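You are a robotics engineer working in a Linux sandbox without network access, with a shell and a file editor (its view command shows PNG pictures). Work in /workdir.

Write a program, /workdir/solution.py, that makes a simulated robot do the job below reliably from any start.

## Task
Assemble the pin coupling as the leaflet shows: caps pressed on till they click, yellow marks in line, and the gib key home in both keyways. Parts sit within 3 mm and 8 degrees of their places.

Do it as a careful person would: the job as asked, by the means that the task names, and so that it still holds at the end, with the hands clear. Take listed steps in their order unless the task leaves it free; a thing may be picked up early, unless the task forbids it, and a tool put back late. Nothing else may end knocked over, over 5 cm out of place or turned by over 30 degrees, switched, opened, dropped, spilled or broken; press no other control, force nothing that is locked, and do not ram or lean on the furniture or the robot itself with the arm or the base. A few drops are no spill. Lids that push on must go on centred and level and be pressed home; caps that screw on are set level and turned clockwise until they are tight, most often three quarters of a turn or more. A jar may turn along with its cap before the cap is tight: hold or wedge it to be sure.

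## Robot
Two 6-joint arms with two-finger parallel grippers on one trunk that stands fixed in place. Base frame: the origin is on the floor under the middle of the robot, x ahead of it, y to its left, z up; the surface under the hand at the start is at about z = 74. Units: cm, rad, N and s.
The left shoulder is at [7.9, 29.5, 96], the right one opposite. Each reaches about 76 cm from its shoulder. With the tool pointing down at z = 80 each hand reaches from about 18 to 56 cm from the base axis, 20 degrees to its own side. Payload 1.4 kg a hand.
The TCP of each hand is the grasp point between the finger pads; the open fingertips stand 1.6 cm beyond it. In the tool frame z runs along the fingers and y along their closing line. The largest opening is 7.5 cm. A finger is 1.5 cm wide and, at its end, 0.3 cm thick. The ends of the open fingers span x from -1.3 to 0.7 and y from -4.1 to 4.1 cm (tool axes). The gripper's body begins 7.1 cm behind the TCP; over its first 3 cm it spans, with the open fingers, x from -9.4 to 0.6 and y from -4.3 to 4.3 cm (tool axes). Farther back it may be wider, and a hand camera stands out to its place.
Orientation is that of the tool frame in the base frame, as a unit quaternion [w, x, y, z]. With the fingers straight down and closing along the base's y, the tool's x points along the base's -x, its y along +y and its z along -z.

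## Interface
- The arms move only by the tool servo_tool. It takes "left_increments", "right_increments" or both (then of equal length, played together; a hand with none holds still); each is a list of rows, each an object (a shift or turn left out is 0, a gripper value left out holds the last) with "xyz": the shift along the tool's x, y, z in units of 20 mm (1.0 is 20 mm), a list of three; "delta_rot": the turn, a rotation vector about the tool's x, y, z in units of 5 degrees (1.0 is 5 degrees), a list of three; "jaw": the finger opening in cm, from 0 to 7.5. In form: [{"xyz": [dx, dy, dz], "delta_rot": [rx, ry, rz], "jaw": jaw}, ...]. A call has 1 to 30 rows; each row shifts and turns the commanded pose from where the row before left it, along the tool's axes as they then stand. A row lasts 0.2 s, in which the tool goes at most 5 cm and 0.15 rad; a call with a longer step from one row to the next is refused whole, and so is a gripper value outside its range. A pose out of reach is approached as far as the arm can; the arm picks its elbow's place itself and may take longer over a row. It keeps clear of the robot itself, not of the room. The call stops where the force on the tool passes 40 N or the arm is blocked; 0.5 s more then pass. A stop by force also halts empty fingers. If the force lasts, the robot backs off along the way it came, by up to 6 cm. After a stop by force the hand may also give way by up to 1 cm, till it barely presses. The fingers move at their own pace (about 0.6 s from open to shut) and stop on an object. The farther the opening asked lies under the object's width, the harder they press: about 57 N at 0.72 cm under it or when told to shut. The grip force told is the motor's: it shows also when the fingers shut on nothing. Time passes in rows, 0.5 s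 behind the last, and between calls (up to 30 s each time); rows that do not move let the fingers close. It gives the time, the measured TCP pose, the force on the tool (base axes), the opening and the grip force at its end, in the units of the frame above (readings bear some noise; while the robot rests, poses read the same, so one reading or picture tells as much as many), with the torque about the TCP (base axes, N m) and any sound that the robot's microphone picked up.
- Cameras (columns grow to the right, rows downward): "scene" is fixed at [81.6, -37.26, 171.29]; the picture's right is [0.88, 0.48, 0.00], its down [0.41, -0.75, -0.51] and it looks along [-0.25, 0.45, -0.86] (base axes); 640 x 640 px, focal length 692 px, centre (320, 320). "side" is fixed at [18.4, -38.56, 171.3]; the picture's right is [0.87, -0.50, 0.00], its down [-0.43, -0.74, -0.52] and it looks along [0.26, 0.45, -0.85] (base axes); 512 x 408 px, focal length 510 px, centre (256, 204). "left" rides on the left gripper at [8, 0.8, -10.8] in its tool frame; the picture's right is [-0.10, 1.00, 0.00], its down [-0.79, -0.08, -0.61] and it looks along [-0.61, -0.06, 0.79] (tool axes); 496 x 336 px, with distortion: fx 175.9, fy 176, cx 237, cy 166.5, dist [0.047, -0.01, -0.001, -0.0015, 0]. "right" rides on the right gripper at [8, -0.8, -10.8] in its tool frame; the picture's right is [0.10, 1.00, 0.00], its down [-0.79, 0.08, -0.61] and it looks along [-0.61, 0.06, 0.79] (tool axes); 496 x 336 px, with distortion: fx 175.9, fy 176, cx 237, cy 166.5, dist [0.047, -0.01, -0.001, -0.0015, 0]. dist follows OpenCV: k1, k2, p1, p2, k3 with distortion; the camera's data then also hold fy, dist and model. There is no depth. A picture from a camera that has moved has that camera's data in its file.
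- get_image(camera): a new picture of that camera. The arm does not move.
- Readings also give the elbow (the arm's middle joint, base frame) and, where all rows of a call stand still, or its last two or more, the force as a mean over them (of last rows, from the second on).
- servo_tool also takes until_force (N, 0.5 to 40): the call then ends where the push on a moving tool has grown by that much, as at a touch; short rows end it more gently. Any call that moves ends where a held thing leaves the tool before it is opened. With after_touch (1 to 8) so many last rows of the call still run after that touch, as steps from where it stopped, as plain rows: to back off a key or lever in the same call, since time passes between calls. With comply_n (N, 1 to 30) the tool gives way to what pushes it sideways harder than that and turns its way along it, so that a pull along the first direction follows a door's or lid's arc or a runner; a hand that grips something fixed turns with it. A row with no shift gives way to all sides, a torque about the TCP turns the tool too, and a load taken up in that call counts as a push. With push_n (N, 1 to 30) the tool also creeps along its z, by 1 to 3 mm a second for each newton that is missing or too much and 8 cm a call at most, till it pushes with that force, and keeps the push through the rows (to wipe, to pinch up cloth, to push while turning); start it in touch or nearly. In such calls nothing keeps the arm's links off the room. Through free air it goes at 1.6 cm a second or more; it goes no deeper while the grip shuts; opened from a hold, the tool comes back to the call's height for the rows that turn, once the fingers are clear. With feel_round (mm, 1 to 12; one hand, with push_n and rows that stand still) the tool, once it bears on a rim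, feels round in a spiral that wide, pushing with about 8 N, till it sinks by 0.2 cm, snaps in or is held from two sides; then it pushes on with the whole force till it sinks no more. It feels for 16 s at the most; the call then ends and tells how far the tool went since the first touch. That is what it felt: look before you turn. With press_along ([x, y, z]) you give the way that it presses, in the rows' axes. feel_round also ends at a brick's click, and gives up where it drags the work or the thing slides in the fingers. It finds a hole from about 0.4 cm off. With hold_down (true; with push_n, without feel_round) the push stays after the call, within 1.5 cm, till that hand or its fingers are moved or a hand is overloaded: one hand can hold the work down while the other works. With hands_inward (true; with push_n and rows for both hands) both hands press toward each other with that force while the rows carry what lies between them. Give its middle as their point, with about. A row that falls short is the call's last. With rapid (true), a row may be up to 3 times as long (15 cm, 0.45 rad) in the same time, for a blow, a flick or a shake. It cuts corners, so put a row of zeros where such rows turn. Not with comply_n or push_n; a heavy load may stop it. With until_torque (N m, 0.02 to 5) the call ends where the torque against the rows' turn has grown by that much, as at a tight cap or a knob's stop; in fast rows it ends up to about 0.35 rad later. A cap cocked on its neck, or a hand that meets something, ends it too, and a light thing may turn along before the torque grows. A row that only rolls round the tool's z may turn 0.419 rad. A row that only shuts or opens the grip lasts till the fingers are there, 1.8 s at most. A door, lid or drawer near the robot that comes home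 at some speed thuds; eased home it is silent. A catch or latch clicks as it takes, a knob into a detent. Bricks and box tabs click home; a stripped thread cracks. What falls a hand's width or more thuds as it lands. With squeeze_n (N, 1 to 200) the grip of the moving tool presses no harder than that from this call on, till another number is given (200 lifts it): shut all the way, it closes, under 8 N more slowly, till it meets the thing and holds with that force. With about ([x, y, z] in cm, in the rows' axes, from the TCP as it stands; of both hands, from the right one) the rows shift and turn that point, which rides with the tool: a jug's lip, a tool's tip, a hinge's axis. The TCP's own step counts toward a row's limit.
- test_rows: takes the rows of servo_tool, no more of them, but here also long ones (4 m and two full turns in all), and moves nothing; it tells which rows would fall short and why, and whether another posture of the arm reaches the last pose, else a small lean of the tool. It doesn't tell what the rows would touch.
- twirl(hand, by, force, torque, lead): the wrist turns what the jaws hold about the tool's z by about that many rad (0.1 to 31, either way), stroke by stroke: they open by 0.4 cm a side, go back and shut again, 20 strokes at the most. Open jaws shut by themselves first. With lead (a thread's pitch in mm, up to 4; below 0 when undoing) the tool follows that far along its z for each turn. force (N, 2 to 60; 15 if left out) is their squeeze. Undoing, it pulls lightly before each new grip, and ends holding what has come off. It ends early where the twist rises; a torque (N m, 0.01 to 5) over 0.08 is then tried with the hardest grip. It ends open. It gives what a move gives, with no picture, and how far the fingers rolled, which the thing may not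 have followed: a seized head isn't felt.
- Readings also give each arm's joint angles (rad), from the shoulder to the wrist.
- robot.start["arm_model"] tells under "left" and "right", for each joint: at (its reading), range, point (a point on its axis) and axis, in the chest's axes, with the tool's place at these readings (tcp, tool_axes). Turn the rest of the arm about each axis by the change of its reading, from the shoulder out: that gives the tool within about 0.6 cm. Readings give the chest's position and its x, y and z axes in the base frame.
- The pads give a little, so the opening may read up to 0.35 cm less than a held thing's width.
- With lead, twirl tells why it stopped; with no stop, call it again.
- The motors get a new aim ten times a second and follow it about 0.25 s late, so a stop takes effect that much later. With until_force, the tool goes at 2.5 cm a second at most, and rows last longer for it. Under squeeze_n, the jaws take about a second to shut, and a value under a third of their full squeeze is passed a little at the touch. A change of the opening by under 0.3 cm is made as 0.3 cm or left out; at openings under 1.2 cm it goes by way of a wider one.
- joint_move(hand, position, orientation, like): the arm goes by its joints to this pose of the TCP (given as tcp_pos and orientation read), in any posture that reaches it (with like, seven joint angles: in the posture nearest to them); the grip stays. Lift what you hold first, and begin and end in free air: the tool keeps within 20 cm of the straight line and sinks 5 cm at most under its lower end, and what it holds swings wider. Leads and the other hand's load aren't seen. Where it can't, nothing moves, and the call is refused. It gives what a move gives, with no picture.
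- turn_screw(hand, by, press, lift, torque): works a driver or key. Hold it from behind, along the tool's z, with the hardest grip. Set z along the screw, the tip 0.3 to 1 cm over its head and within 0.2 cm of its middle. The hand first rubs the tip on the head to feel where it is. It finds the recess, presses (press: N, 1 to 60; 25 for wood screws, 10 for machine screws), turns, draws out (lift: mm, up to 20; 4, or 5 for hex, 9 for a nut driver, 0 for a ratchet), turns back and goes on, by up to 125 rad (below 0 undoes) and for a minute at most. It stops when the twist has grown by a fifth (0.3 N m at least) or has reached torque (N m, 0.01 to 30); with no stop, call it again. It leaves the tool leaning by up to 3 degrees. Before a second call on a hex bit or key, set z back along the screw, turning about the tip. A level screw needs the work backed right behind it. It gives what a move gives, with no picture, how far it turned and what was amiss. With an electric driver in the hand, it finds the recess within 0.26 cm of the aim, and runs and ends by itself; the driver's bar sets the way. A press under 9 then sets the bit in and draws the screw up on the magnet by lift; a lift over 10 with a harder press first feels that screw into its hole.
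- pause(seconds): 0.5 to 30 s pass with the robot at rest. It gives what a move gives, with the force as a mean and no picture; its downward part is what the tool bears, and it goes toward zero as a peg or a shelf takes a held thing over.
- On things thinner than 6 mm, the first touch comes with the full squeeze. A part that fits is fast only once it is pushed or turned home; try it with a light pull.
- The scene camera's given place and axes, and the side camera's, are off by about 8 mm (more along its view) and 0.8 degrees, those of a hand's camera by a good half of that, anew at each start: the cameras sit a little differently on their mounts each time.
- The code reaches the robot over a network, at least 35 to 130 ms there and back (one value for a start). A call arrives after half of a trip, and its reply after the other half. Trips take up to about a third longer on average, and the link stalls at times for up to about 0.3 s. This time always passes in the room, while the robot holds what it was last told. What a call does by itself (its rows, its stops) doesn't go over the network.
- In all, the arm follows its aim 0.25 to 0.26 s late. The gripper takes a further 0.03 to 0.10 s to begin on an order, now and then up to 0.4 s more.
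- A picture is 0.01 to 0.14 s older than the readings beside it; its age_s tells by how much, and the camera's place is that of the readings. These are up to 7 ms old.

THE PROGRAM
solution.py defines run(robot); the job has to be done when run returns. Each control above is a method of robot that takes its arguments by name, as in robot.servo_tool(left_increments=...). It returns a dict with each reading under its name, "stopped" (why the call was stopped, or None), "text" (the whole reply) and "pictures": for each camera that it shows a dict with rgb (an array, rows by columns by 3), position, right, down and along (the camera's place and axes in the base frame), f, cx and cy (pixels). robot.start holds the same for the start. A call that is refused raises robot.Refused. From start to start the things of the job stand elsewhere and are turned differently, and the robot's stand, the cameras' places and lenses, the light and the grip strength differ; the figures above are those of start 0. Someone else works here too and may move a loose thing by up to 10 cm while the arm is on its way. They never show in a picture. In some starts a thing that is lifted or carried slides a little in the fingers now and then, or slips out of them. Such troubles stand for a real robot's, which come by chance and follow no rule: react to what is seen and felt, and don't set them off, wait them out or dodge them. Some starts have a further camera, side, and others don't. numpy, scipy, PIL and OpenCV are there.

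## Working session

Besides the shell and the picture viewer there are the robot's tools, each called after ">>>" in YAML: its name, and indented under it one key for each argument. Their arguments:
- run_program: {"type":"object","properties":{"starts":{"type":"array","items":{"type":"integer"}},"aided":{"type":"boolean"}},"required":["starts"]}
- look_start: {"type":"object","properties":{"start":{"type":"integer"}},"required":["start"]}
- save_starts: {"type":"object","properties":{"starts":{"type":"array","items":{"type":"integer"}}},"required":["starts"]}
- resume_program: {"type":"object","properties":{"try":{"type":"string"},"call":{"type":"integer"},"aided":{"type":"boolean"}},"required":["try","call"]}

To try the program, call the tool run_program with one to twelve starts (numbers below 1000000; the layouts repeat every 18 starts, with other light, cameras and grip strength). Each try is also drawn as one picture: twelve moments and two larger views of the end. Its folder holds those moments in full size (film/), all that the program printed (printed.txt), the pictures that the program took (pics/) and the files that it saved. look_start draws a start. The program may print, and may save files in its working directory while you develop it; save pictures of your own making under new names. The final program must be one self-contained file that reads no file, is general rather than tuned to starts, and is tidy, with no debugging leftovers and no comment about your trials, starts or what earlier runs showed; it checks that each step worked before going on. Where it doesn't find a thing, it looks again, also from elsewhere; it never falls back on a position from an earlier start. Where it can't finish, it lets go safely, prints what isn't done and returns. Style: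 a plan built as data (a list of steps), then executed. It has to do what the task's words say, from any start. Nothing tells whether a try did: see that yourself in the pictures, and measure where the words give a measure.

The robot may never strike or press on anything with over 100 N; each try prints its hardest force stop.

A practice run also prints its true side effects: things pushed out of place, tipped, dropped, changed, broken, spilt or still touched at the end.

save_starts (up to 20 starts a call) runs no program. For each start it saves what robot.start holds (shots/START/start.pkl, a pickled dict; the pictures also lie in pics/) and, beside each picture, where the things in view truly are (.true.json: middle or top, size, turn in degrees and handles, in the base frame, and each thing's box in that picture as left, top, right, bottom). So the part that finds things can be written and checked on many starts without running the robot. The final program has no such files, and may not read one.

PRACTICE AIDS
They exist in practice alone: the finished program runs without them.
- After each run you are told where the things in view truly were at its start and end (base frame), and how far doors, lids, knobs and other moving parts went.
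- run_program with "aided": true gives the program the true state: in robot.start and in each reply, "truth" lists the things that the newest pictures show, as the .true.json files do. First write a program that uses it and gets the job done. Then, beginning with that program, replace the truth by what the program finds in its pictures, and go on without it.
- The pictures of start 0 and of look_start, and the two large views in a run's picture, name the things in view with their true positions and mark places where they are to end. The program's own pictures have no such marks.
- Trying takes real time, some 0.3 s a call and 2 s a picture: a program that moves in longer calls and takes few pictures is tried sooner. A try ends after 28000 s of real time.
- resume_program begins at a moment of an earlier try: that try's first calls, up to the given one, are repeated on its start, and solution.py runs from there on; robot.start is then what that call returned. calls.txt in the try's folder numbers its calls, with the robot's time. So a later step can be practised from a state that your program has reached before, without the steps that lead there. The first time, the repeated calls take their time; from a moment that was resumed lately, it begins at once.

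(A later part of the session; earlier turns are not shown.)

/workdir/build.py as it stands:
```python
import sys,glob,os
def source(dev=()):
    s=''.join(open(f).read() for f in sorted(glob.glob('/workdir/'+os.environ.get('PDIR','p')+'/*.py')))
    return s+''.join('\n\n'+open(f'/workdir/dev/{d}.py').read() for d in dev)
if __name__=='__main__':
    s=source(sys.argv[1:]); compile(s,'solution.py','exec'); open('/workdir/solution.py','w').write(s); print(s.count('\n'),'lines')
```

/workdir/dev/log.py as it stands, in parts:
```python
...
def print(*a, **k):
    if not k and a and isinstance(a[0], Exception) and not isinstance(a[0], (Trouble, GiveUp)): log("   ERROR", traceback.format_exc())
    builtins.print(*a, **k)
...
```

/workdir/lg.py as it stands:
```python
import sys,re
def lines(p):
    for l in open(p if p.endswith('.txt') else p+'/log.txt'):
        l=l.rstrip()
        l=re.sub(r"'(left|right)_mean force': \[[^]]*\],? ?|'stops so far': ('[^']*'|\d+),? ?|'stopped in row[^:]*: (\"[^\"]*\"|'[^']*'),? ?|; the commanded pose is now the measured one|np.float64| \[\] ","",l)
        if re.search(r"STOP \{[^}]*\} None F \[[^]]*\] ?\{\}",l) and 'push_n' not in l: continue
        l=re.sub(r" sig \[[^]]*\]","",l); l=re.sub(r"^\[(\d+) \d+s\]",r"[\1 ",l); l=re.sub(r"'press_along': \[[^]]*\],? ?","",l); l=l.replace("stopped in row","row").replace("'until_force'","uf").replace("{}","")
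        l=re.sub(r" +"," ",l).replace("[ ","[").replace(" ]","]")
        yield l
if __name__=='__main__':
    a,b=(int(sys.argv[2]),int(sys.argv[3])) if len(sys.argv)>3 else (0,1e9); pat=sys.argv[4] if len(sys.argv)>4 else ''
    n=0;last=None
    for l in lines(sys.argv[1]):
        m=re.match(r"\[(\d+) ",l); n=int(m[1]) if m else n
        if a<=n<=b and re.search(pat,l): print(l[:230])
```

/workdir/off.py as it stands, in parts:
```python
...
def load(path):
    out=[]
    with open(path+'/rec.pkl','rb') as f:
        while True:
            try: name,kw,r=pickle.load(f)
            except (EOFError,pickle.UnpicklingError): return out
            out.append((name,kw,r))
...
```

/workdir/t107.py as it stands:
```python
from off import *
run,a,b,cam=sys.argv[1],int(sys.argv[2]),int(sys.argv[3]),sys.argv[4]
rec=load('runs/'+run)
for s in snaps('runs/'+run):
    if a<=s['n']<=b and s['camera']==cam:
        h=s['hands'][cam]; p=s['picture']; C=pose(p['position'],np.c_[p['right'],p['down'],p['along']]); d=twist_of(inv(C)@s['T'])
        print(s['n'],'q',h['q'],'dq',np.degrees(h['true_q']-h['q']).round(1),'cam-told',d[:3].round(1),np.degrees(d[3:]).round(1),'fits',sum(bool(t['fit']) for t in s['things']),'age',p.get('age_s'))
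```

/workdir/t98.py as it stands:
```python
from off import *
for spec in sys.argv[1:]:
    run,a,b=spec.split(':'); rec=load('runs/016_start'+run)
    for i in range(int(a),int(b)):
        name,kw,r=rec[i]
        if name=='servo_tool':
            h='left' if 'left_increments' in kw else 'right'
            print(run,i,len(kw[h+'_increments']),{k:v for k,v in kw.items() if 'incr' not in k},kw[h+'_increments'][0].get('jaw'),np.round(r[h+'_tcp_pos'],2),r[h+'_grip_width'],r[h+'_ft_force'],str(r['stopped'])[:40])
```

```bash
cd /workdir && python3 -W ignore t98.py 111:36:56; python3 -W ignore t107.py 016_start111 44 56 left; python3 -W ignore - <<'E'
from off import *
rec=load('runs/016_start111')
for i in range(46,54):
    name,kw,r=rec[i]
    print(i,name,r.get('clock'),r.get('left_joint angles'), (r['text'][:400] if name=='servo_tool' else ''))
E
```

```text
111 36 1 {'until_force': 14.0} None [65.94  2.55 77.29] 3.39 [3.3, 1.1, -0.6] None
111 38 1 {'until_force': 14.0} None [66.36  2.46 77.54] 3.39 [-5.4, -3.3, 1.3] None
111 40 1 {'until_force': 14.0} None [66.4   2.34 77.59] 3.39 [1.6, 1.1, 0.2] None
111 42 1 {'until_force': 14.0} None [66.19  2.14 77.04] 3.39 [5.2, 1.6, -1.4] None
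111 43 1 {'squeeze_n': 200} 0.0 [66.17  2.16 77.03] 3.02 [-0.1, 0.3, 0.0] None
111 44 1 {} 3.4 [66.29  2.24 77.24] 3.42 [-2.6, -2.2, 0.7] None
111 45 3 {} None [66.46  2.31 79.24] 3.42 [5.3, 3.3, -1.6] None
111 46 6 {} 7.5 [60.59 -0.08 84.79] 7.42 [-3.3, -2.0, -0.8] None
111 48 15 {} None [ 33.14 -32.36  98.69] 7.42 [0.7, 1.1, -0.4] None
111 49 14 {} 7.5 [62.07  8.09 83.96] 7.5 [-1.7, 0.0, -0.6] None
111 51 6 {} 7.5 [60.35  4.98 84.37] 7.5 [-3.8, 1.4, -1.6] None
111 53 8 {} 7.5 [42.97 -4.45 90.43] 7.5 [2.1, -1.3, -0.1] None
111 55 7 {} 7.5 [51.4  10.31 90.3 ] 7.5 [4.9, -1.1, 0.1] None
50 q [-0.29  1.14  0.68  0.84 -0.47 -0.61] dq [-0.5  0.7  0.1 -4.   1.1  0.4] cam-told [-0.   0.3  0.5] [-2.2  1.6  3.2] fits 0 age 0.037
52 q [-0.43  0.9   1.14  0.42 -0.08 -0.09] dq [-0.5  0.6  0.1 -3.9  1.   0.4] cam-told [-0.5 -0.   0.2] [-3.3  1.3  1.2] fits 0 age 0.046
54 q [-0.76  0.64  1.27  0.76 -0.    0.02] dq [-0.5  0.4  0.1 -3.7  1.   0.4] cam-told [-0.7  0.   0.4] [-3.5  1.1  1. ] fits 5 age 0.031
56 q [-0.42  0.58  1.39  0.7   0.01  0.02] dq [-0.6  0.4  0.1 -3.9  1.   0.4] cam-told [-0.5 -0.1  0.2] [-3.6  1.1  0.9] fits 7 age 0.051
46 servo_tool 78.4 [-0.096, 0.061, 0.0, 1.716, 1.251, 1.559, 0.003] clock: 78.4
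left_tcp_pos: [33.03, 32.38, 98.83]
left_orientation: [0.056, -0.049, 0.997, -0.003]
left_ft_force: [0.2, 0.4, 0.6]
left_ft_torque: [0.0, 0.05, 0.03]
left_grip_width: 7.5
left_finger_force: 0.2
left_joint angles: [-0.096, 0.061, 0.0, 1.716, 1.251, 1.559, 0.003]
left_elbow: [9.58, 30.3, 122.4]
right_tcp_pos: [60.59, -0.08, 84.79]
right_orientation: [0.337, -0.245, 0.904, 0.096]
right_ft
47 get_image None None 
48 servo_tool 82.3 [-0.096, 0.061, 0.0, 1.716, 1.251, 1.559, 0.003] clock: 82.3
left_tcp_pos: [33.03, 32.38, 98.83]
left_orientation: [0.056, -0.049, 0.997, -0.003]
left_ft_force: [0.7, 0.1, -0.5]
left_ft_torque: [-0.01, 0.01, 0.03]
left_grip_width: 7.5
left_finger_force: 0.0
left_joint angles: [-0.096, 0.061, 0.0, 1.716, 1.251, 1.559, 0.003]
left_elbow: [9.58, 30.3, 122.4]
right_tcp_pos: [33.14, -32.36, 98.69]
right_orientation: [0.084, 0.049, 0.995, -0.001]
righ
49 servo_tool 85.8 [0.284, 1.265, 0.0, 0.45, 0.942, 1.094, -0.623] clock: 85.8
left_tcp_pos: [62.07, 8.09, 83.96]
left_orientation: [0.268, 0.464, 0.824, -0.187]
left_ft_force: [-1.7, 0.0, -0.6]
left_ft_torque: [0.03, 0.01, 0.03]
left_grip_width: 7.5
left_finger_force: 0.0
left_joint angles: [0.284, 1.265, 0.0, 0.45, 0.942, 1.094, -0.623]
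left_elbow: [32.09, 22.4, 103.9]
right_tcp_pos: [33.11, -32.36, 98.69]
right_orientation: [0.084, 0.049, 0.995, 0.0]
right_ft_
50 get_image None None 
51 servo_tool 87.9 [0.414, 0.96, 0.0, 1.063, 0.447, 1.482, -0.094] clock: 87.9
left_tcp_pos: [60.35, 4.98, 84.37]
left_orientation: [0.319, 0.252, 0.909, -0.093]
left_ft_force: [-3.8, 1.4, -1.6]
left_ft_torque: [0.0, -0.03, -0.02]
left_grip_width: 7.5
left_finger_force: 0.1
left_joint angles: [0.414, 0.96, 0.0, 1.063, 0.447, 1.482, -0.094]
left_elbow: [27.59, 20.51, 111.2]
right_tcp_pos: [33.1, -32.36, 98.69]
right_orientation: [0.084, 0.049, 0.995, 0.0]
right_ft
52 get_image None None 
53 servo_tool 90.8 [0.745, 0.679, 0.0, 1.236, 0.761, 1.559, 0.007] clock: 90.8
left_tcp_pos: [42.97, -4.45, 90.43]
left_orientation: [0.212, 0.353, 0.907, -0.09]
left_ft_force: [2.1, -1.3, -0.1]
left_ft_torque: [-0.08, 0.01, -0.01]
left_grip_width: 7.5
left_finger_force: 0.0
left_joint angles: [0.745, 0.679, 0.0, 1.236, 0.761, 1.559, 0.007]
left_elbow: [19.72, 17.42, 116.48]
right_tcp_pos: [33.1, -32.36, 98.69]
right_orientation: [0.084, 0.049, 0.995, 0.0]
right_
```

```bash
cd /workdir && cat p/60_belief.py | sed -n 75,231p
```

```text
        A = self.rates_from(other)
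        return A @ self.belief.P @ A.T

    def attach(self, parent):
        """From now on it moves with that parent."""
        self.belief.recast(self.at, self.rates_from(parent))
        self.local, self.parent = inv(parent.T) @ self.T if parent else self.T, parent

    def copy(self):
        """A frame that stays where this one is now."""
        twin = Frame(self.belief, self.T, np.zeros((6, 6)))
        self.belief.recast(twin.at, self.rates_from(None))
        return twin

    def loosen(self, spread):
        self.belief.loosen(self.at, spread)

    def rebase(self, V):
        """The pose V in this frame is the frame from now on."""
        self.belief.recast(self.at, adjoint(inv(V)) @ np.eye(len(self.belief.P))[self.at])
        self.local = self.local @ V
        self.belief.stamp += 1

    def reset(self, local, spread, parent=None):
        """Forgets what was known of it."""
        self.belief.loosen(self.at, spread, 0.0)
        self.local, self.parent = local, parent
        self.belief.stamp += 1


class Thing(Frame):
    def __init__(self, belief, kind, local, spread, parent=None):
        super().__init__(belief, local, spread, parent)
        self.kind, self.state, self.merit = kind, "loose" if kind.holds else "fixed", 0.0
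        self.turn_known = kind is not SHAFT
        self.checked = False     # whether it is sure how it rests
        self.depth = 0.0         # how far it has to be lifted to come free

    @property
    def middle(self):
        return carry(self.T, self.kind.shape.middle)

    @property
    def is_sure(self):
        return self.merit >= (FAIR_MERIT if self.checked or not self.kind.holds else SURE_MERIT)


OFFSETS = np.radians([0.6, 0.6, 0.6, 2.5, 2.0, 2.5])        # how far each joint may be from its motor's angle
SAGS = np.radians([0.3, 0.0, 0.4, 0.8])                     # how far joints 2 to 5 give under their usual load
DRIFT = np.radians([0.1, 0.12, 0.15, 0.25, 0.25, 0.25])     # how far each joint strays from the model with posture
JITTER = np.radians([0.11, 0.06, 0.06, 0.09, 0.08, 0.08])   # and from one move to the next
PLAY = np.radians([0.11, 0, 0, 0, 0, 0])                    # how far its link trails its reading
LAG = np.radians([0.03, 0.2, 0.07, 0.21, 0.2, 0.2])         # and its reading its command

# The robot tells the tool's place with a fixed shift, which makes up for the offsets in its usual posture.
SHIFT, SHIFT_RATES = (0, 0, 0.3), np.degrees([[0, 0.3, 0.6, 0.42, 0, 0], [0] * 6, [0, 0.3, 0.23, -0.06, 0, 0]])


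class Hand(Frame):
    """The true tool frame of one arm. Its errors: a shift, 6 joint offsets, 4 sags and 6 passing joint errors."""

    def __init__(self, belief, name, reply):
        sizes = np.diag(np.r_[0.25, 0.3, 0.2, OFFSETS, np.radians([0.5] * 4), DRIFT])
        sizes[:3, 3:9] = SHIFT_RATES * OFFSETS
        super().__init__(belief, None, sizes @ sizes.T)
        self.name, self.side = name, SIDES[name]
        self.errors, self.play, self.lag = np.r_[SHIFT, np.zeros(6), SAGS, np.zeros(6)], np.zeros(6), np.zeros(6)
        self.held, self.hold, self.finger_looks = None, None, 0
        self.read(reply)
        self.idle = self.force     # what the force reads while nothing pushes on the hand
        self.camera = Frame(belief, mount_of(self.side), spread_of(0.3, 0.3, 0.7, 0.45, 0.45, 0.45), self)

    def read(self, reply):
        w, x, y, z = reply[self.name + "_orientation"]
        self.told = pose(reply[self.name + "_tcp_pos"], Rotation.from_quat([x, y, z, w]).as_matrix())
        self.width, self.force = reply[self.name + "_grip_width"], np.array(reply[self.name + "_ft_force"])
        self.correct(0.0)
        self.shares = self.shares_at(self.q)
        self.belief.stamp += 1

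    def correct(self, errors):
        self.errors = self.errors + errors
        self.q = angles_of(self.side, shifted(self.told, self.errors[:3]))     # of the motors

    def shares_at(self, q):
        """How each of the arm's errors adds to each joint's angle."""
        tool, places, axes = chain(self.side, q)
        rates = sag_rates(places, axes, tool, self.held.kind.mass if self.held else 0.0)
        return np.c_[np.zeros((6, 3)), np.eye(6), np.eye(6)[:, 1:5] * rates, np.eye(6)]

    @property
    def true_q(self):
        return self.q + self.shares @ self.errors - self.play

    def locate(self):
        tool, self.places, self.axes = chain(self.side, self.true_q)
        return tool

    def rates(self):
        self.locate()
        J = np.zeros((6, len(self.belief.P)))
        J[:, self.at] = np.r_[np.cross(self.places, self.axes).T, self.axes.T] @ self.shares
        J[:3, self.at[:3]] = np.eye(3)
        return J

    def stir(self, travel, strain=1.0):
        """After a move in which the joints went that far, the passing errors are known less well."""
        keep = 0.97 * math.exp(-norm(travel) / 0.6)
        self.errors[-6:] *= keep
        self.belief.loosen(self.at[-6:], np.diag((1 - keep ** 2) * DRIFT ** 2 + (strain * JITTER) ** 2), keep)
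        self.belief.stamp += 1

    def reading_for(self, q):
        """Where the motors stand, but for their play, when the joints truly stand at q."""
        return q - self.shares_at(q - self.shares @ self.errors) @ self.errors

    def leeway_at(self, q):
        """How far the joints and their motors are from their limits when the joints truly stand at q."""
        return min(leeway(q - self.shares @ self.errors), (HIGH - q).min() + 0.03, (q - LOW).min() + 0.03)

    @property
    def shape(self):
        return gripper(round(self.width, 2))

    def grips(self, hold):
        return 0.7 * hold.width - 0.2 < self.width < hold.width + 0.3

    def balls(self, q=None):
        """The balls round the arm at true joint angles, and round where its motors then put it."""
        q = self.true_q if q is None else q
        return np.array([arm_balls(self.side, q), arm_balls(self.side, q - self.shares @ self.errors)])

    def allow_slip(self, shift, angle, along_sight=0.0):
        """The held part may have slid and turned between the pads, and more so where the hand's camera can't tell."""
        pads = inv(self.held.local) @ pose(carry(self.held.local, self.hold.pinch))
        sight = np.r_[along_sight * unit(carry(inv(self.held.local), self.camera.local[:3, 3]) - self.hold.pinch), 0, 0, 0]
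        self.held.loosen(spread_in(pads, spread_of(shift, 0.1 * shift, shift, 0.1 * angle, angle, 0.1 * angle)) + np.outer(sight, sight))


def arm_balls(side, q):
    """Balls that take in an arm: x, y, z and radius."""
    tool, places, axes = chain(side, q)
    links = [(places[1], places[2], 4.5), (places[2], places[3], 5.5), (places[3], places[4], 5.0),
             (places[4], carry(tool, (-4.4, 0, -7)), 5.5)]
    balls = [np.r_[a + (b - a) * s, r] for a, b, r in links for s in np.linspace(0, 1, int(norm(b - a) / 4) + 2)]
    hand = [(-1.5, 0, -2, 3.8), (-4.4, 4, -6.5, 4.5), (-4.4, -4, -6.5, 4.5), (3.5, 0, -12, 1.8), (8.4, 0, -11.8, 2.5)]
    balls.append(np.r_[places[4] + WRIST_MOTOR * axes[4], 3.5])
    return np.array(balls + [np.r_[carry(tool, b[:3]), b[3]] for b in hand])


def arm_shape(side, q):
    """An arm's links, the motor on its wrist and its camera, roughly, in the base frame."""
    tool, places, axes = chain(side, q)
    star = np.vstack([np.eye(3), -np.eye(3), unit(block((-1, 1), (-1, 1), (-1, 1)).corners)])
    links = [(a, b, 5.0) for a, b in zip(places[1:4], places[2:5])] + [(places[4], places[4] + WRIST_MOTOR * axes[4], 4.5)]
    return Shape(*[Hull(np.vstack([a + r * star, b + r * star])) for a, b, r in links],
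                 *[Hull(carry(tool, solid.corners)) for solid in HAND_CAMERA])
```

```bash
cd /workdir && cat t106.py; python3 -W ignore t106.py 016_start111 50 52 54 56; ls runs/016_start111/film | head -20; python3 lg.py runs/016_start111 28 60 | cut -c1-220 | head -40
```

```text
"full pictures with outlines: RUN n..."
from off import *
SN={s['n']:s for s in snaps('runs/'+sys.argv[1])}; ims=[]
for n in map(int,sys.argv[2:]):
    s=SN[n]; v=view_of(s); ims.append(cv2.resize(draw(v,v.placed+v.hands,1.25,None,flip=s['camera'] in SIDES),(620,420)))
    h=s['hands'].get(s['camera']); print(n,s['camera'],'cam',s['T'][:3,3],'q',h and h['q'],[(t['kind'][:6],round(float(t['fit'][1]),2),round(float(t['fit'][2]))) for t in s['things'] if t['fit']])
while len(ims)%2: ims.append(ims[0]*0)
cv2.imwrite('v/a.png',np.vstack([np.hstack(ims[i:i+2]) for i in range(0,len(ims),2)])[...,::-1])
50 left cam [56.65 19.27 87.39] q [-0.29  1.14  0.68  0.84 -0.47 -0.61] []
52 left cam [49.58 11.87 87.7 ] q [-0.43  0.9   1.14  0.42 -0.08 -0.09] []
54 left cam [34.47  3.53 96.34] q [-0.76  0.64  1.27  0.76 -0.    0.02] [('lower ', 0.83, 1), ('upper ', 0.68, 0), ('key ra', 0.86, 0), ('cap', 0.94, 0), ('buffer', 0.86, 0)]
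56 left cam [40.56 15.29 96.08] q [-0.42  0.58  1.39  0.7   0.01  0.02] [('lower ', 0.85, 1), ('upper ', 0.67, 2), ('washer', 0.83, 0), ('key ra', 0.91, 1), ('gib ke', 0.86, 0), ('cap', 0.92, 0), ('shaft', 0.61, 1)]
00_0s.png
01_91s.png
02_174s.png
03_364s.png
04_629s.png
05_786s.png
06_1022s.png
07_1187s.png
08_1525s.png
09_1870s.png
10_1979s.png
11_2064s.png
[29 SEARCHED [('lower ', [51, -12], 1.8), ('upper ', [61, -29], 1.7), ('leafle', [73, -15], 1.7), ('pin ra', [38, 16], 1.9), ('washer', [49, 20], 1.8), ('key ra', [57, 15], 1.8), ('washer', [50, 22], 1.6), ('washer', [50
[29 LAY centring piece [61.92 -3.63 74.68] axis [0.45 -0.83 0.34]
[29 PICK centring piece [66.7 1.59 73.96] right tilt 51 head 15 open 3.4 cost 5.2
[31 confirm [66.73 1.46 73.9] rate/sur (0.62, 1.3)
[33 confirm [66.8 1.49 73.89] rate/sur (0.57, 0.7)
[45 TROUBLE the fingers missed the centring piece
[45 LAYFAIL Trouble('the fingers missed the centring piece')
[45 STEP centring piece
[52 forget centring piece [66.93 1.54 73.86]
[52 INSPECTED None
```

View /workdir/v/a.png

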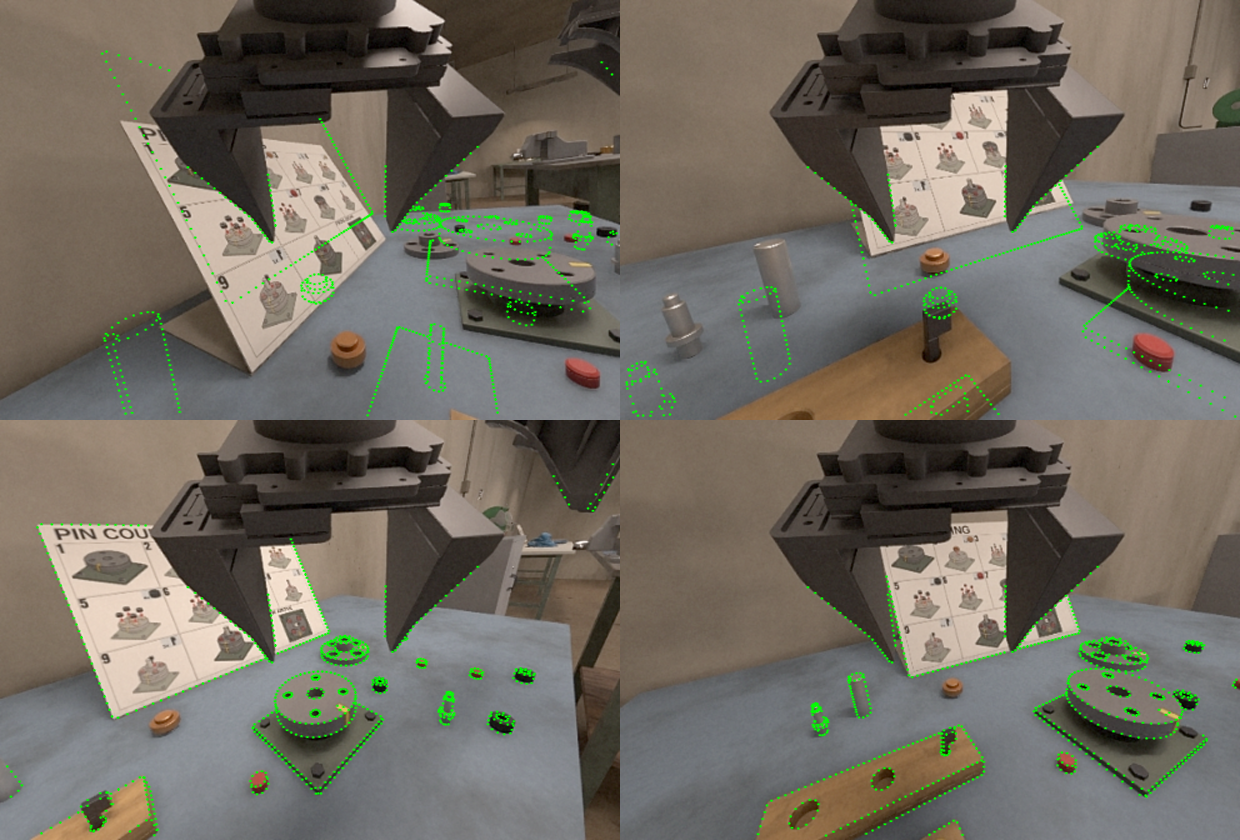

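```bash
cd /workdir && sed -n 70,140p off.py; cat p/20_kin.py | sed -n 1,73p
```

```text
        s.start=start; s.r={k:v for k,v in start.items() if k!='pictures'}; s.T={}
        for n in SIDES:
            w,x,y,z=start[n+'_orientation']; s.T[n]=pose(start[n+'_tcp_pos'],Rotation.from_quat([x,y,z,w]).as_matrix())
    def get_image(s,camera): return {'pictures':{camera:s.start['pictures'][camera]}}
    def servo_tool(s,**kw):
        for n in SIDES:
            for row in kw.get(n+'_increments',[]):
                d=np.r_[np.array(row.get('xyz',[0,0,0]))*2,np.radians(np.array(row.get('delta_rot',[0,0,0]))*5)]
                assert norm(d[:3])<5 and norm(d[3:])<.15,d
                s.T[n]=s.T[n]@twist(d); s.r['clock']+=.2
                if 'jaw' in row: s.r[n+'_grip_width']=row['jaw']
            x,y,z,w=Rotation.from_matrix(s.T[n][:3,:3]).as_quat(); s.r[n+'_orientation']=[w,x,y,z]; s.r[n+'_tcp_pos']=s.T[n][:3,3].tolist()
        s.r['clock']+=.5
        return dict(s.r)
KINDS={k.name:k for k in FIXTURES+PARTS+(LEAFLET,)}
def snaps(path):
    import os
    if os.path.exists(path+'/snap.pkl'): return pickle.load(open(path+'/snap.pkl','rb'))
    rec,out=load(path),[]
    with open(path+'/meta.pkl','rb') as f:
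        while True:
            try: s=pickle.load(f)
            except (EOFError,pickle.UnpicklingError): return out
            r=rec[s['n']][2]; out.append({**s,'picture':r['pictures'][s['camera']],'truth':r.get('truth')})
def view_of(s):
    f=R(); f.T=s['T']; v=View({**s['picture'],'rgb':cv2.imdecode(s['picture']['rgb'],cv2.IMREAD_COLOR)},f); v.table_colour=s['colour']
    v.placed=[(KINDS[t['kind']].shape,t['T']) for t in s['things']]
    v.hands=[(gripper(round(h['width'],2)),h['T']) for h in s['hands'].values()]
    return v
def crop(s,p=None,r=3,S=320,outline=True):
    v=view_of(s)
    if p is None: p=[carry(t['T'],KINDS[t['kind']].shape.middle) for t in s['things'] if t['wanted']][-1]
    return draw(v,v.placed+v.hands if outline else [],S,around(v,p,r),flip=s['camera'] in SIDES)
def load_pk(path):
    sh={f"{k.name}{i}":x for k in FIXTURES+PARTS+(LEAFLET,) for i,x in enumerate((k,*k.holds))}
    p=pickle.Unpickler(open(path,'rb')); p.persistent_load=lambda k: None if k=='robot' else sh[k] if k in sh else globals()[k]
    return p.load()
_load_pk=load_pk
def load_pk(path):
    out=_load_pk(path); S=out[0] if isinstance(out,tuple) else out
    for m in getattr(getattr(S,'scene',S),'hands',{}).values():
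        if len(m.errors)==16: m.correct=lambda e:None; m.errors=np.r_[0,0,0,m.errors]; m.shares=m.shares_at(m.q)
    S=getattr(S,'scene',S)
    if isinstance(S,Scene) and not hasattr(S,'edge'): S.edge=cv2.convexHull(np.float32(S.bare[:,:2])) if len(S.bare) else np.float32([(15, -70), (90, -70), (90, 70), (15, 70)])
    if isinstance(out,tuple) and isinstance(out[1],list):
        for v in out[1]: v.__dict__.pop('colours',None)
    return out
def true_at(run,n,prefix,S=None):
    "true entries of a name, last seen up to call n"
    out={}
    for name,kw,r in load('runs/'+run)[:n+1]:
        for t in (r.get('truth') or []) if isinstance(r,dict) else []:
            if t['name'].startswith(prefix): out=t
    return out


# ---------------------------------------------------------------- the arms' geometry

SIDES = {"left": 1, "right": -1}
LINKS = (((6, 0, 96), Z, 0), ((2, 0, 0), Y, 0), ((0, 0, 26.4), Y, -math.pi / 2),
         ((24.5, 0, 6), Y, -math.pi / 2), ((0, 0, -7.4), X, 0), ((0, 0, 0), Z, 0))
UPPER_ARM, FOREARM, FOREARM_BEND = 26.4, math.hypot(24.5, 6), math.atan2(6, 24.5)
WRIST_TO_TCP = np.array([4.4, 0, 16.63])
WRIST_MOTOR = 7.0     # how far it stands out along the fifth joint's axis
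LOW = np.array([-2.58, -1.53, -3.0, -1.53, -1.53, -2.05])
HIGH = np.array([2.58, 2.05, 3.05, 1.53, 1.53, 2.05])
DOWN = np.diag([-1.0, 1.0, -1.0])


def root_of(side):
    return np.array([6.0, 30.0 * side, 96.0])


def chain(side, q):
    """The tool's pose at the joint angles q, and each joint's place and axis."""
    p, R, places, axes = 30.0 * side * Y, np.eye(3), [], []
    for (link, axis, zero), angle in zip(LINKS, q):
        p = p + R @ link
        R = R @ turn(axis * (angle + zero))
        places.append(p)
        axes.append(R @ axis)
    return pose(p + R @ DOWN @ WRIST_TO_TCP, R @ DOWN), np.array(places), np.array(axes)


def angles_of(side, T):
    """The joint angles for a tool pose. Beyond the arm's length the elbow comes out bent backward."""
    wrist = T[:3, 3] - T[:3, :3] @ WRIST_TO_TCP - root_of(side)
    swing = azimuth(wrist)
    M = turn(-swing * Z) @ T[:3, :3] @ DOWN
    pitch = math.atan2(M[0, 2], M[2, 2])
    u, v = math.hypot(*wrist[:2]) - 2 + 7.4 * math.sin(pitch), wrist[2] + 7.4 * math.cos(pitch)
    c = (u * u + v * v - UPPER_ARM ** 2 - FOREARM ** 2) / (2 * UPPER_ARM * FOREARM)
    bend = math.acos(max(c, -1)) if c <= 1 else -math.acosh(c)
    shoulder = math.atan2(u, v) - math.atan2(FOREARM * math.sin(bend), UPPER_ARM + FOREARM * math.cos(bend))
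    elbow = bend + FOREARM_BEND
    return np.array([swing, shoulder, elbow, pitch - shoulder - elbow + math.pi,
                     -math.asin(np.clip(M[1, 2], -1, 1)), math.atan2(M[1, 0], M[1, 1])])


def leeway(q):
    """How far the joints are from their limits; the elbow counts by the turn of the hand that it could make up for."""
    return min((q - LOW).min(), (HIGH - q).min(), 0.3 * (q[2] - FOREARM_BEND - 0.2))


def attitude(heading, tilt):
    """The fingers point down and, by tilt, toward the heading; they close on a level line across it."""
    return turn(heading * Z) @ turn(-tilt * Y) @ DOWN


def tilt_of(T):
    return math.atan2(-T[2, 0], -T[2, 2])


def sag_rates(places, axes, tool, load):
    """The torque of the arm's weight and its load on joints 2 to 5, each as a share of its usual size."""
    masses = np.array([1.2, 1.0, 0.45, 0.4, 0.7, load])
    centres = np.array([places[1:3].mean(0), places[2:4].mean(0), places[3:5].mean(0),
                        places[4], carry(tool, (-4.4, 0, -9.6)), tool[:3, 3]])
    torques = [0.098 * masses[j - 1:] @ np.cross(centres[j - 1:] - places[j], -Z) @ axes[j] for j in range(1, 5)]
    return np.array(torques) / (8, 5, 1, 1)


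def mount_of(side):
    """The hand camera's nominal pose in the tool frame."""
    along = unit(np.array([-0.609, -0.060 * side, 0.791]))
    right = unit(np.cross(along, Z))
    return pose((8, 0.8 * side, -10.8), np.c_[right, np.cross(along, right), along])
```

```bash
cd /workdir && cat p/50_view.py | sed -n 1,263p
```

```text
# ---------------------------------------------------------------- pictures

EDGE_NOISE = 0.35   # pixels
ONE = 4000          # in a packed image


def packed(image):
    """An image in fixed point, to save memory."""
    return np.rint(np.clip(image, -8, 8) * np.float32(ONE)).astype(np.int16)


def blueness(colours):
    return colours[..., 2] / colours[..., 0]


@dataclass
class Outline:
    points: np.ndarray    # in the shape's frame
    uv: np.ndarray
    normals: np.ndarray
    weights: np.ndarray
    share: float          # how much of it is in view

    def thinned(self, most):
        some = np.linspace(0, len(self.uv) - 1, min(most, len(self.uv))).astype(int)
        return Outline(self.points[some], self.uv[some], self.normals[some], self.weights[some], self.share)


@dataclass
class Fit:
    T: np.ndarray
    seen: np.ndarray      # the pose in the camera's frame that suits the picture best; it may be off along the line of sight
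    H: np.ndarray         # what the picture tells of a twist from the expected pose: H twist = g
    g: np.ndarray
    rate: float           # how well the edges agree
    surprise: float       # the squared distance from the expected pose, in deviations
    loose: bool           # whether it had to be sought over more than a few pixels
    line: Outline


class View:
    """One picture and the frame of its camera."""

    def __init__(self, picture, frame):
        self.rgb, self.frame = picture["rgb"], frame
        self.size = np.array(self.rgb.shape[1::-1])
        self.f = np.array([picture["f"], picture.get("fy", picture["f"])])
        self.c = np.array([picture["cx"], picture["cy"]]) - 0.5
        self.dist = np.array(picture.get("dist", np.zeros(5)), float)
        self.table_colour, self.fields, self.robot, self.seen = None, {}, [], {}

    @property
    def eye(self):
        return self.frame.T[:3, 3]

    def robot_shapes(self):
        return [(shape, self.frame.T @ at) for shape, at in self.robot]

    def depth(self, points):
        return (points - self.eye) @ self.frame.T[:3, 2]

    def pixels(self, points):
        """Where points of the base frame show; those behind or far beside the camera go outside the picture."""
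        q = (points - self.eye) @ self.frame.T[:3, :3]
        depth = np.maximum(np.maximum(q[..., 2], 1e-6), np.hypot(q[..., 0], q[..., 1]) / 2.2)
        x, y = q[..., 0] / depth, q[..., 1] / depth
        r2 = x * x + y * y
        k1, k2, p1, p2, k3 = self.dist
        g = 1 + r2 * (k1 + r2 * (k2 + r2 * k3))
        return np.stack([x * g + 2 * p1 * x * y + p2 * (r2 + 2 * x * x),
                         y * g + 2 * p2 * x * y + p1 * (r2 + 2 * y * y)], -1) * self.f + self.c

    def on_plane(self, uv, z):
        K = np.array([[self.f[0], 0, self.c[0]], [0, self.f[1], self.c[1]], [0, 0, 1]])
        flat = cv2.undistortPoints(np.array(uv, float).reshape(-1, 1, 2), K, self.dist).reshape(-1, 2)
        rays = np.c_[flat, np.ones(len(flat))] @ self.frame.T[:3, :3].T
        return self.eye + rays * ((z - self.eye[2]) / np.minimum(rays[:, 2], -1e-3))[:, None]

    def scale(self, point):
        """Pixels to a centimetre at that point."""
        return self.f[0] / max(self.depth(point), 0.7 * norm(point - self.eye), 1.0)

    def shows(self, uv, margin=2):
        u, v = uv[..., 0], uv[..., 1]
        return (u >= margin) & (v >= margin) & (u < self.size[0] - margin - 1) & (v < self.size[1] - margin - 1)

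    @staticmethod
    def read(image, uv, how=cv2.INTER_LINEAR, border=cv2.BORDER_REPLICATE):
        """The values of a packed image between its pixels."""
        grid = np.asarray(uv, np.float32).reshape(-1, uv.shape[-2], 2)
        return cv2.remap(image, grid, None, how, borderMode=border).reshape(*uv.shape[:-1], *image.shape[2:]) / np.float32(ONE)

    def paint(self, placed, grow=0):
        """The mask of some shapes at their poses, grown by some pixels."""
        mask = np.zeros(self.rgb.shape[:2], np.uint8)
        for shape, T in placed:
            for solid in shape.solids:
                corners = carry(T, solid.corners)
                if (self.depth(corners) > 0.3).sum() > 2:
                    uv = np.round(self.pixels(corners[self.depth(corners) > 0.3]) * 8).astype(np.int32)
                    cv2.fillConvexPoly(mask, cv2.convexHull(uv), 1, shift=3)
        return cv2.dilate(mask, cv2.getStructuringElement(cv2.MORPH_ELLIPSE, (2 * grow + 1,) * 2)) > 0

    def balance(self, covered, colours):
        """Takes the table's colour as the measure of all others. It is added to those that the camera's earlier
        pictures gave, and their middle one is taken if it is unlike them."""
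        uv = np.mgrid[4:self.size[0]:8, 4:self.size[1]:8].reshape(2, -1).T
        p = self.on_plane(uv, TABLE)
        uv = uv[(abs(p[:, 0] - 52) < 22) & (abs(p[:, 1]) < 52) & ~covered[uv[:, 1], uv[:, 0]]]
        if len(uv) > 40:
            samples = cv2.blur(self.rgb.astype(np.float32), (5, 5))[uv[:, 1], uv[:, 0]] + 1
            samples = samples[samples[:, 0] >= 0.4 * np.percentile(samples[:, 0], 70)]
            colours.append(np.median(samples[blueness(samples) > 0.93 * np.percentile(blueness(samples), 85)], axis=0))
        colours = colours or [self.rgb.mean((0, 1))]
        usual, last = sorted(colours, key=blueness)[len(colours) // 2], colours[-1]
        self.table_colour = last if 0.93 < blueness(last) / blueness(usual) < 1.1 and last[0] > 0.4 * usual[0] else usual

    def balanced(self):
        """The picture in shares of the table's colour."""
        return self.rgb / self.table_colour.astype(np.float32)

    @cached_property
    def tones(self):
        """Brightness and two hue channels, in which shadows on the table hardly show."""
        r, g, b = np.moveaxis(self.balanced(), -1, 0)
        return packed(np.dstack([(r + g + b) / 3, 0.8 * (2 * r - g - b), 0.8 * (g - b)]))

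    @cached_property
    def colours(self):
        """For each colour's name, how surely each pixel has it; "any" is all that is not the table.
        "warmth" tells how much less blue than the table it is."""
        r, g, b = np.moveaxis(np.log(cv2.GaussianBlur(self.balanced(), (0, 0), 0.8) + 0.073), -1, 0)
        shade, hue = 0.07 - (r + g + b) / 3, (g - b) / np.maximum(r - b, 0.3)
        glare = (self.rgb[..., 0] > 250) * ramp(self.rgb[..., 0].astype(np.float32) - self.rgb[..., 2], 20, 40)
        vivid = np.maximum(ramp(r - b, 0.42, 0.62), glare)
        red = vivid * ramp(r - g - 0.6 * (r - b), 0.0, 0.12)
        other = np.maximum(ramp(2 * r - g - b, 0.09, 0.19), ramp(shade, 0.9, 1.2))
        fringe = np.minimum(*(cv2.dilate(image, np.ones((7, 7))) for image in (vivid, 1 - other)))     # where the two blur together
        plain, thin = (1 - vivid) * (1 - fringe), ramp(cv2.morphologyEx(shade, cv2.MORPH_TOPHAT, np.ones((13, 13))), 0.12, 0.24)
        maps = {"warmth": 2 * r - g - b, "any": other, "red": red, "tan": vivid - red, "yellow": vivid * ramp(hue, 0.61, 0.645),
                "dull": plain * np.maximum(other, thin), "grey": plain * other * ramp(shade, 1.2, 0.9),
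                "dark": (1 - vivid) * other * ramp(shade, 0.55, 0.85)}
        return {name: packed(image) for name, image in maps.items()}

    def field(self, blur):
        """Edge strength (0 to 1) times the cosine and sine of twice the edge normal's angle."""
        if blur not in self.fields:
            if blur:
                self.fields[blur] = packed(cv2.GaussianBlur(self.field(0) / np.float32(ONE), (0, 0), blur) * math.sqrt(1 + 0.5 * blur ** 2))
            else:
                soft = cv2.GaussianBlur(self.tones / np.float32(ONE), (0, 0), 0.7)
                gx, gy = (cv2.Sobel(soft, -1, i, 1 - i) / (8 * soft[..., :1] + 2.2) for i in (1, 0))
                a, b = (gx * gx - gy * gy).sum(2), 2 * (gx * gy).sum(2)
                power = (gx * gx + gy * gy).sum(2)
                self.fields[0] = packed(np.dstack([a, b]) / (power + 0.017 ** 2 + 3 * np.median(power))[..., None])
        return self.fields[blur]

    def sees(self, points, blockers):
        seen = self.shows(self.pixels(points))
        for shape, T in blockers if seen.any() else ():
            back = inv(T)
            seen[seen] = ~shape.hides(carry(back, points[seen]), carry(back, self.eye), shape.slack)
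        return seen

    def before(self, shape, T, placed):
        """Those of the placed shapes that may stand in the way of a shape at T."""
        middle = carry(T, shape.middle)
        return [(other, where) for other, where in placed if other.may_hide(where, self.eye, middle, shape.radius + 0.5)]

    def shown(self, fit):
        return self.frame.T @ fit.seen

    def outline(self, shape, T, blockers, spacing=1.5, shown=None):
        """The edges in view of a shape at T, in the pixels that they have at the pose shown."""
        step = max(spacing / self.scale(T[:3, 3]), 0.06)
        points, tangents, weights = shape.edges(carry(inv(T), self.eye), step)
        seen = self.sees(carry(T, points), blockers)
        uv, ahead = self.pixels(carry(T if shown is None else shown, [points[seen], points[seen] + 0.01 * tangents[seen]]))
        return Outline(points[seen], uv, unit(ahead - uv)[:, ::-1] * (-1, 1), weights[seen], seen.sum() / max(len(seen), 1))

    def support(self, line, uv=None, blur=0):
        """How well the picture's edges follow an outline at each of its points: about 1 at best, 0 by chance."""
        field = self.read(self.field(blur), line.uv if uv is None else uv, border=cv2.BORDER_CONSTANT)
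        x, y = line.normals.T.astype(np.float32)
        return field[..., 0] * (x * x - y * y) + field[..., 1] * (2 * x * y)

    def agreement(self, line, uv=None, blur=0):
        return self.support(line, uv, blur) @ line.weights / max(line.weights.sum(), 1.0)

    def nearest_edges(self, line, reach):
        """The distance along each normal to the likeliest edge, and that edge's contrast."""
        s = np.arange(-reach - 1, reach + 1.01, 0.25)
        across = line.uv[:, None] + s[None, :, None] * line.normals[:, None]
        beside = (line.normals[:, ::-1] * (1, -1))[:, None]
        profile = self.read(self.tones, np.stack([across + k * beside for k in (-0.8, 0, 0.8)]), cv2.INTER_CUBIC).mean(0)
        g, s = norm(profile[:, 4:] - profile[:, :-4], axis=2), s[2:-2]
        peak = (g[:, 1:-1] >= g[:, :-2]) & (g[:, 1:-1] >= g[:, 2:])
        merit = peak * g[:, 1:-1] ** 0.4 * np.exp(-0.5 * (s[1:-1] / reach) ** 2)
        i, k = merit.argmax(1) + 1, np.arange(len(g))
        a, b, c = g[k, i - 1], g[k, i], g[k, i + 1]
        return s[i] + np.clip(0.125 * (a - c) / np.minimum(a - 2 * b + c, -1e-8), -0.25, 0.25), b * (merit.max(1) > 0)

    def closeness(self, line):
        """The share of an outline that is within a fraction of a pixel of an edge, where there is one."""
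        off, contrast = self.nearest_edges(line, 1.5)
        weights = line.weights * np.minimum(contrast / 0.09, 1) ** 2
        return weights @ np.exp(-0.5 * (off / EDGE_NOISE) ** 2) / (weights.sum() + 1)

    def flow(self, T, points):
        """How the pixels of points in the frame T move with a twist of that frame: points by 2 by 6."""
        uv = self.pixels(carry(T, points + 0.01 * np.eye(4, 3)[:, None]))
        shift = np.moveaxis(uv[:3] - uv[3], 0, -1) / 0.01
        return np.concatenate([shift, np.cross(points[:, None], shift)], -1)

    def pull(self, T, line, reach):
        """The normal equations, in a twist of T, that draw an outline onto the picture's edges."""
        off, contrast = self.nearest_edges(line, reach)
        J = np.einsum("nk,nkj->nj", line.normals, self.flow(T, line.points))
        w = line.weights * np.minimum(contrast / 0.09, 1) ** 2 / (1 + (off / (0.4 * reach)) ** 2)
        w *= 2 / math.sqrt(len(w)) / EDGE_NOISE ** 2
        return J.T @ (J * w[:, None]), J.T @ (w * off)

    def sweep(self, T, line, spread):
        """The best place for an outline among those that spread allows, and its agreement there."""
        line, centre = line.thinned(70), line.points.mean(0)
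        flow = self.flow(T, np.vstack([centre, line.points]))
        doubt = flow[0] @ spread @ flow[0].T + 0.2 * np.eye(2)
        reach = math.sqrt(np.linalg.eigvalsh(doubt)[1])
        blur = 1.0 if reach < 4 else 2.0
        offsets = disc(min(round(3.5 * reach), 40), blur)
        far = (offsets @ np.linalg.inv(doubt) * offsets).sum(1)
        twists, far = offsets[far < 12.5] @ np.linalg.solve(doubt, flow[0] @ spread), far[far < 12.5]
        moves = twists.astype(np.float32) @ flow[1:].reshape(-1, 6).T.astype(np.float32)
        scores = self.agreement(line, line.uv.astype(np.float32) + moves.reshape(len(far), -1, 2), blur) - 0.01 * far
        return T @ twist(twists[scores.argmax()]), scores.max()

    def fit(self, shape, T, spread, blockers):
        """Fits a shape that is expected at T, with spread as the covariance in its frame."""
        line = self.outline(shape, T, blockers, 2.5)
        if len(line.uv) < 8:
            return None
        ray = line.points.mean(0) - carry(inv(T), self.eye)
        ray = np.r_[ray, 0, 0, 0] * shape.fuzz / max(norm(line.uv.std(0)), 1.0)
        blind = np.outer(ray, ray)
        expected, spread = spread, spread + blind + spread_of(*[0.01] * 3, *[0.1] * 3)
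        now, prior = self.sweep(T, line, spread)[0], np.linalg.inv(spread)
        flow = self.flow(T, line.points)
        loose = np.einsum("nki,ij,nkj->n", flow, spread, flow).max() > 2.5 ** 2
        best = twist_of(inv(T) @ now)
        for reach in (4, 3, 2.5, 1.8, 1.2, 1.2, 0) if loose else (2, 1.4, 1.2, 0):
            now, truly = T @ twist(best), T @ twist(expected @ prior @ best)
            line = self.outline(shape, truly, blockers, shown=now)
            if len(line.uv) < 8:
                return None
            if reach:
                H, g = self.pull(now, line, reach)
                g = g + H @ best
                best = np.linalg.solve(H + prior, g)
        soften = np.linalg.inv(np.eye(6) + H @ blind)
        return Fit(truly, inv(self.frame.T) @ now, soften @ H, soften @ g,
                   self.agreement(line) / shape.contrast, best @ prior @ best, loose, line)
```

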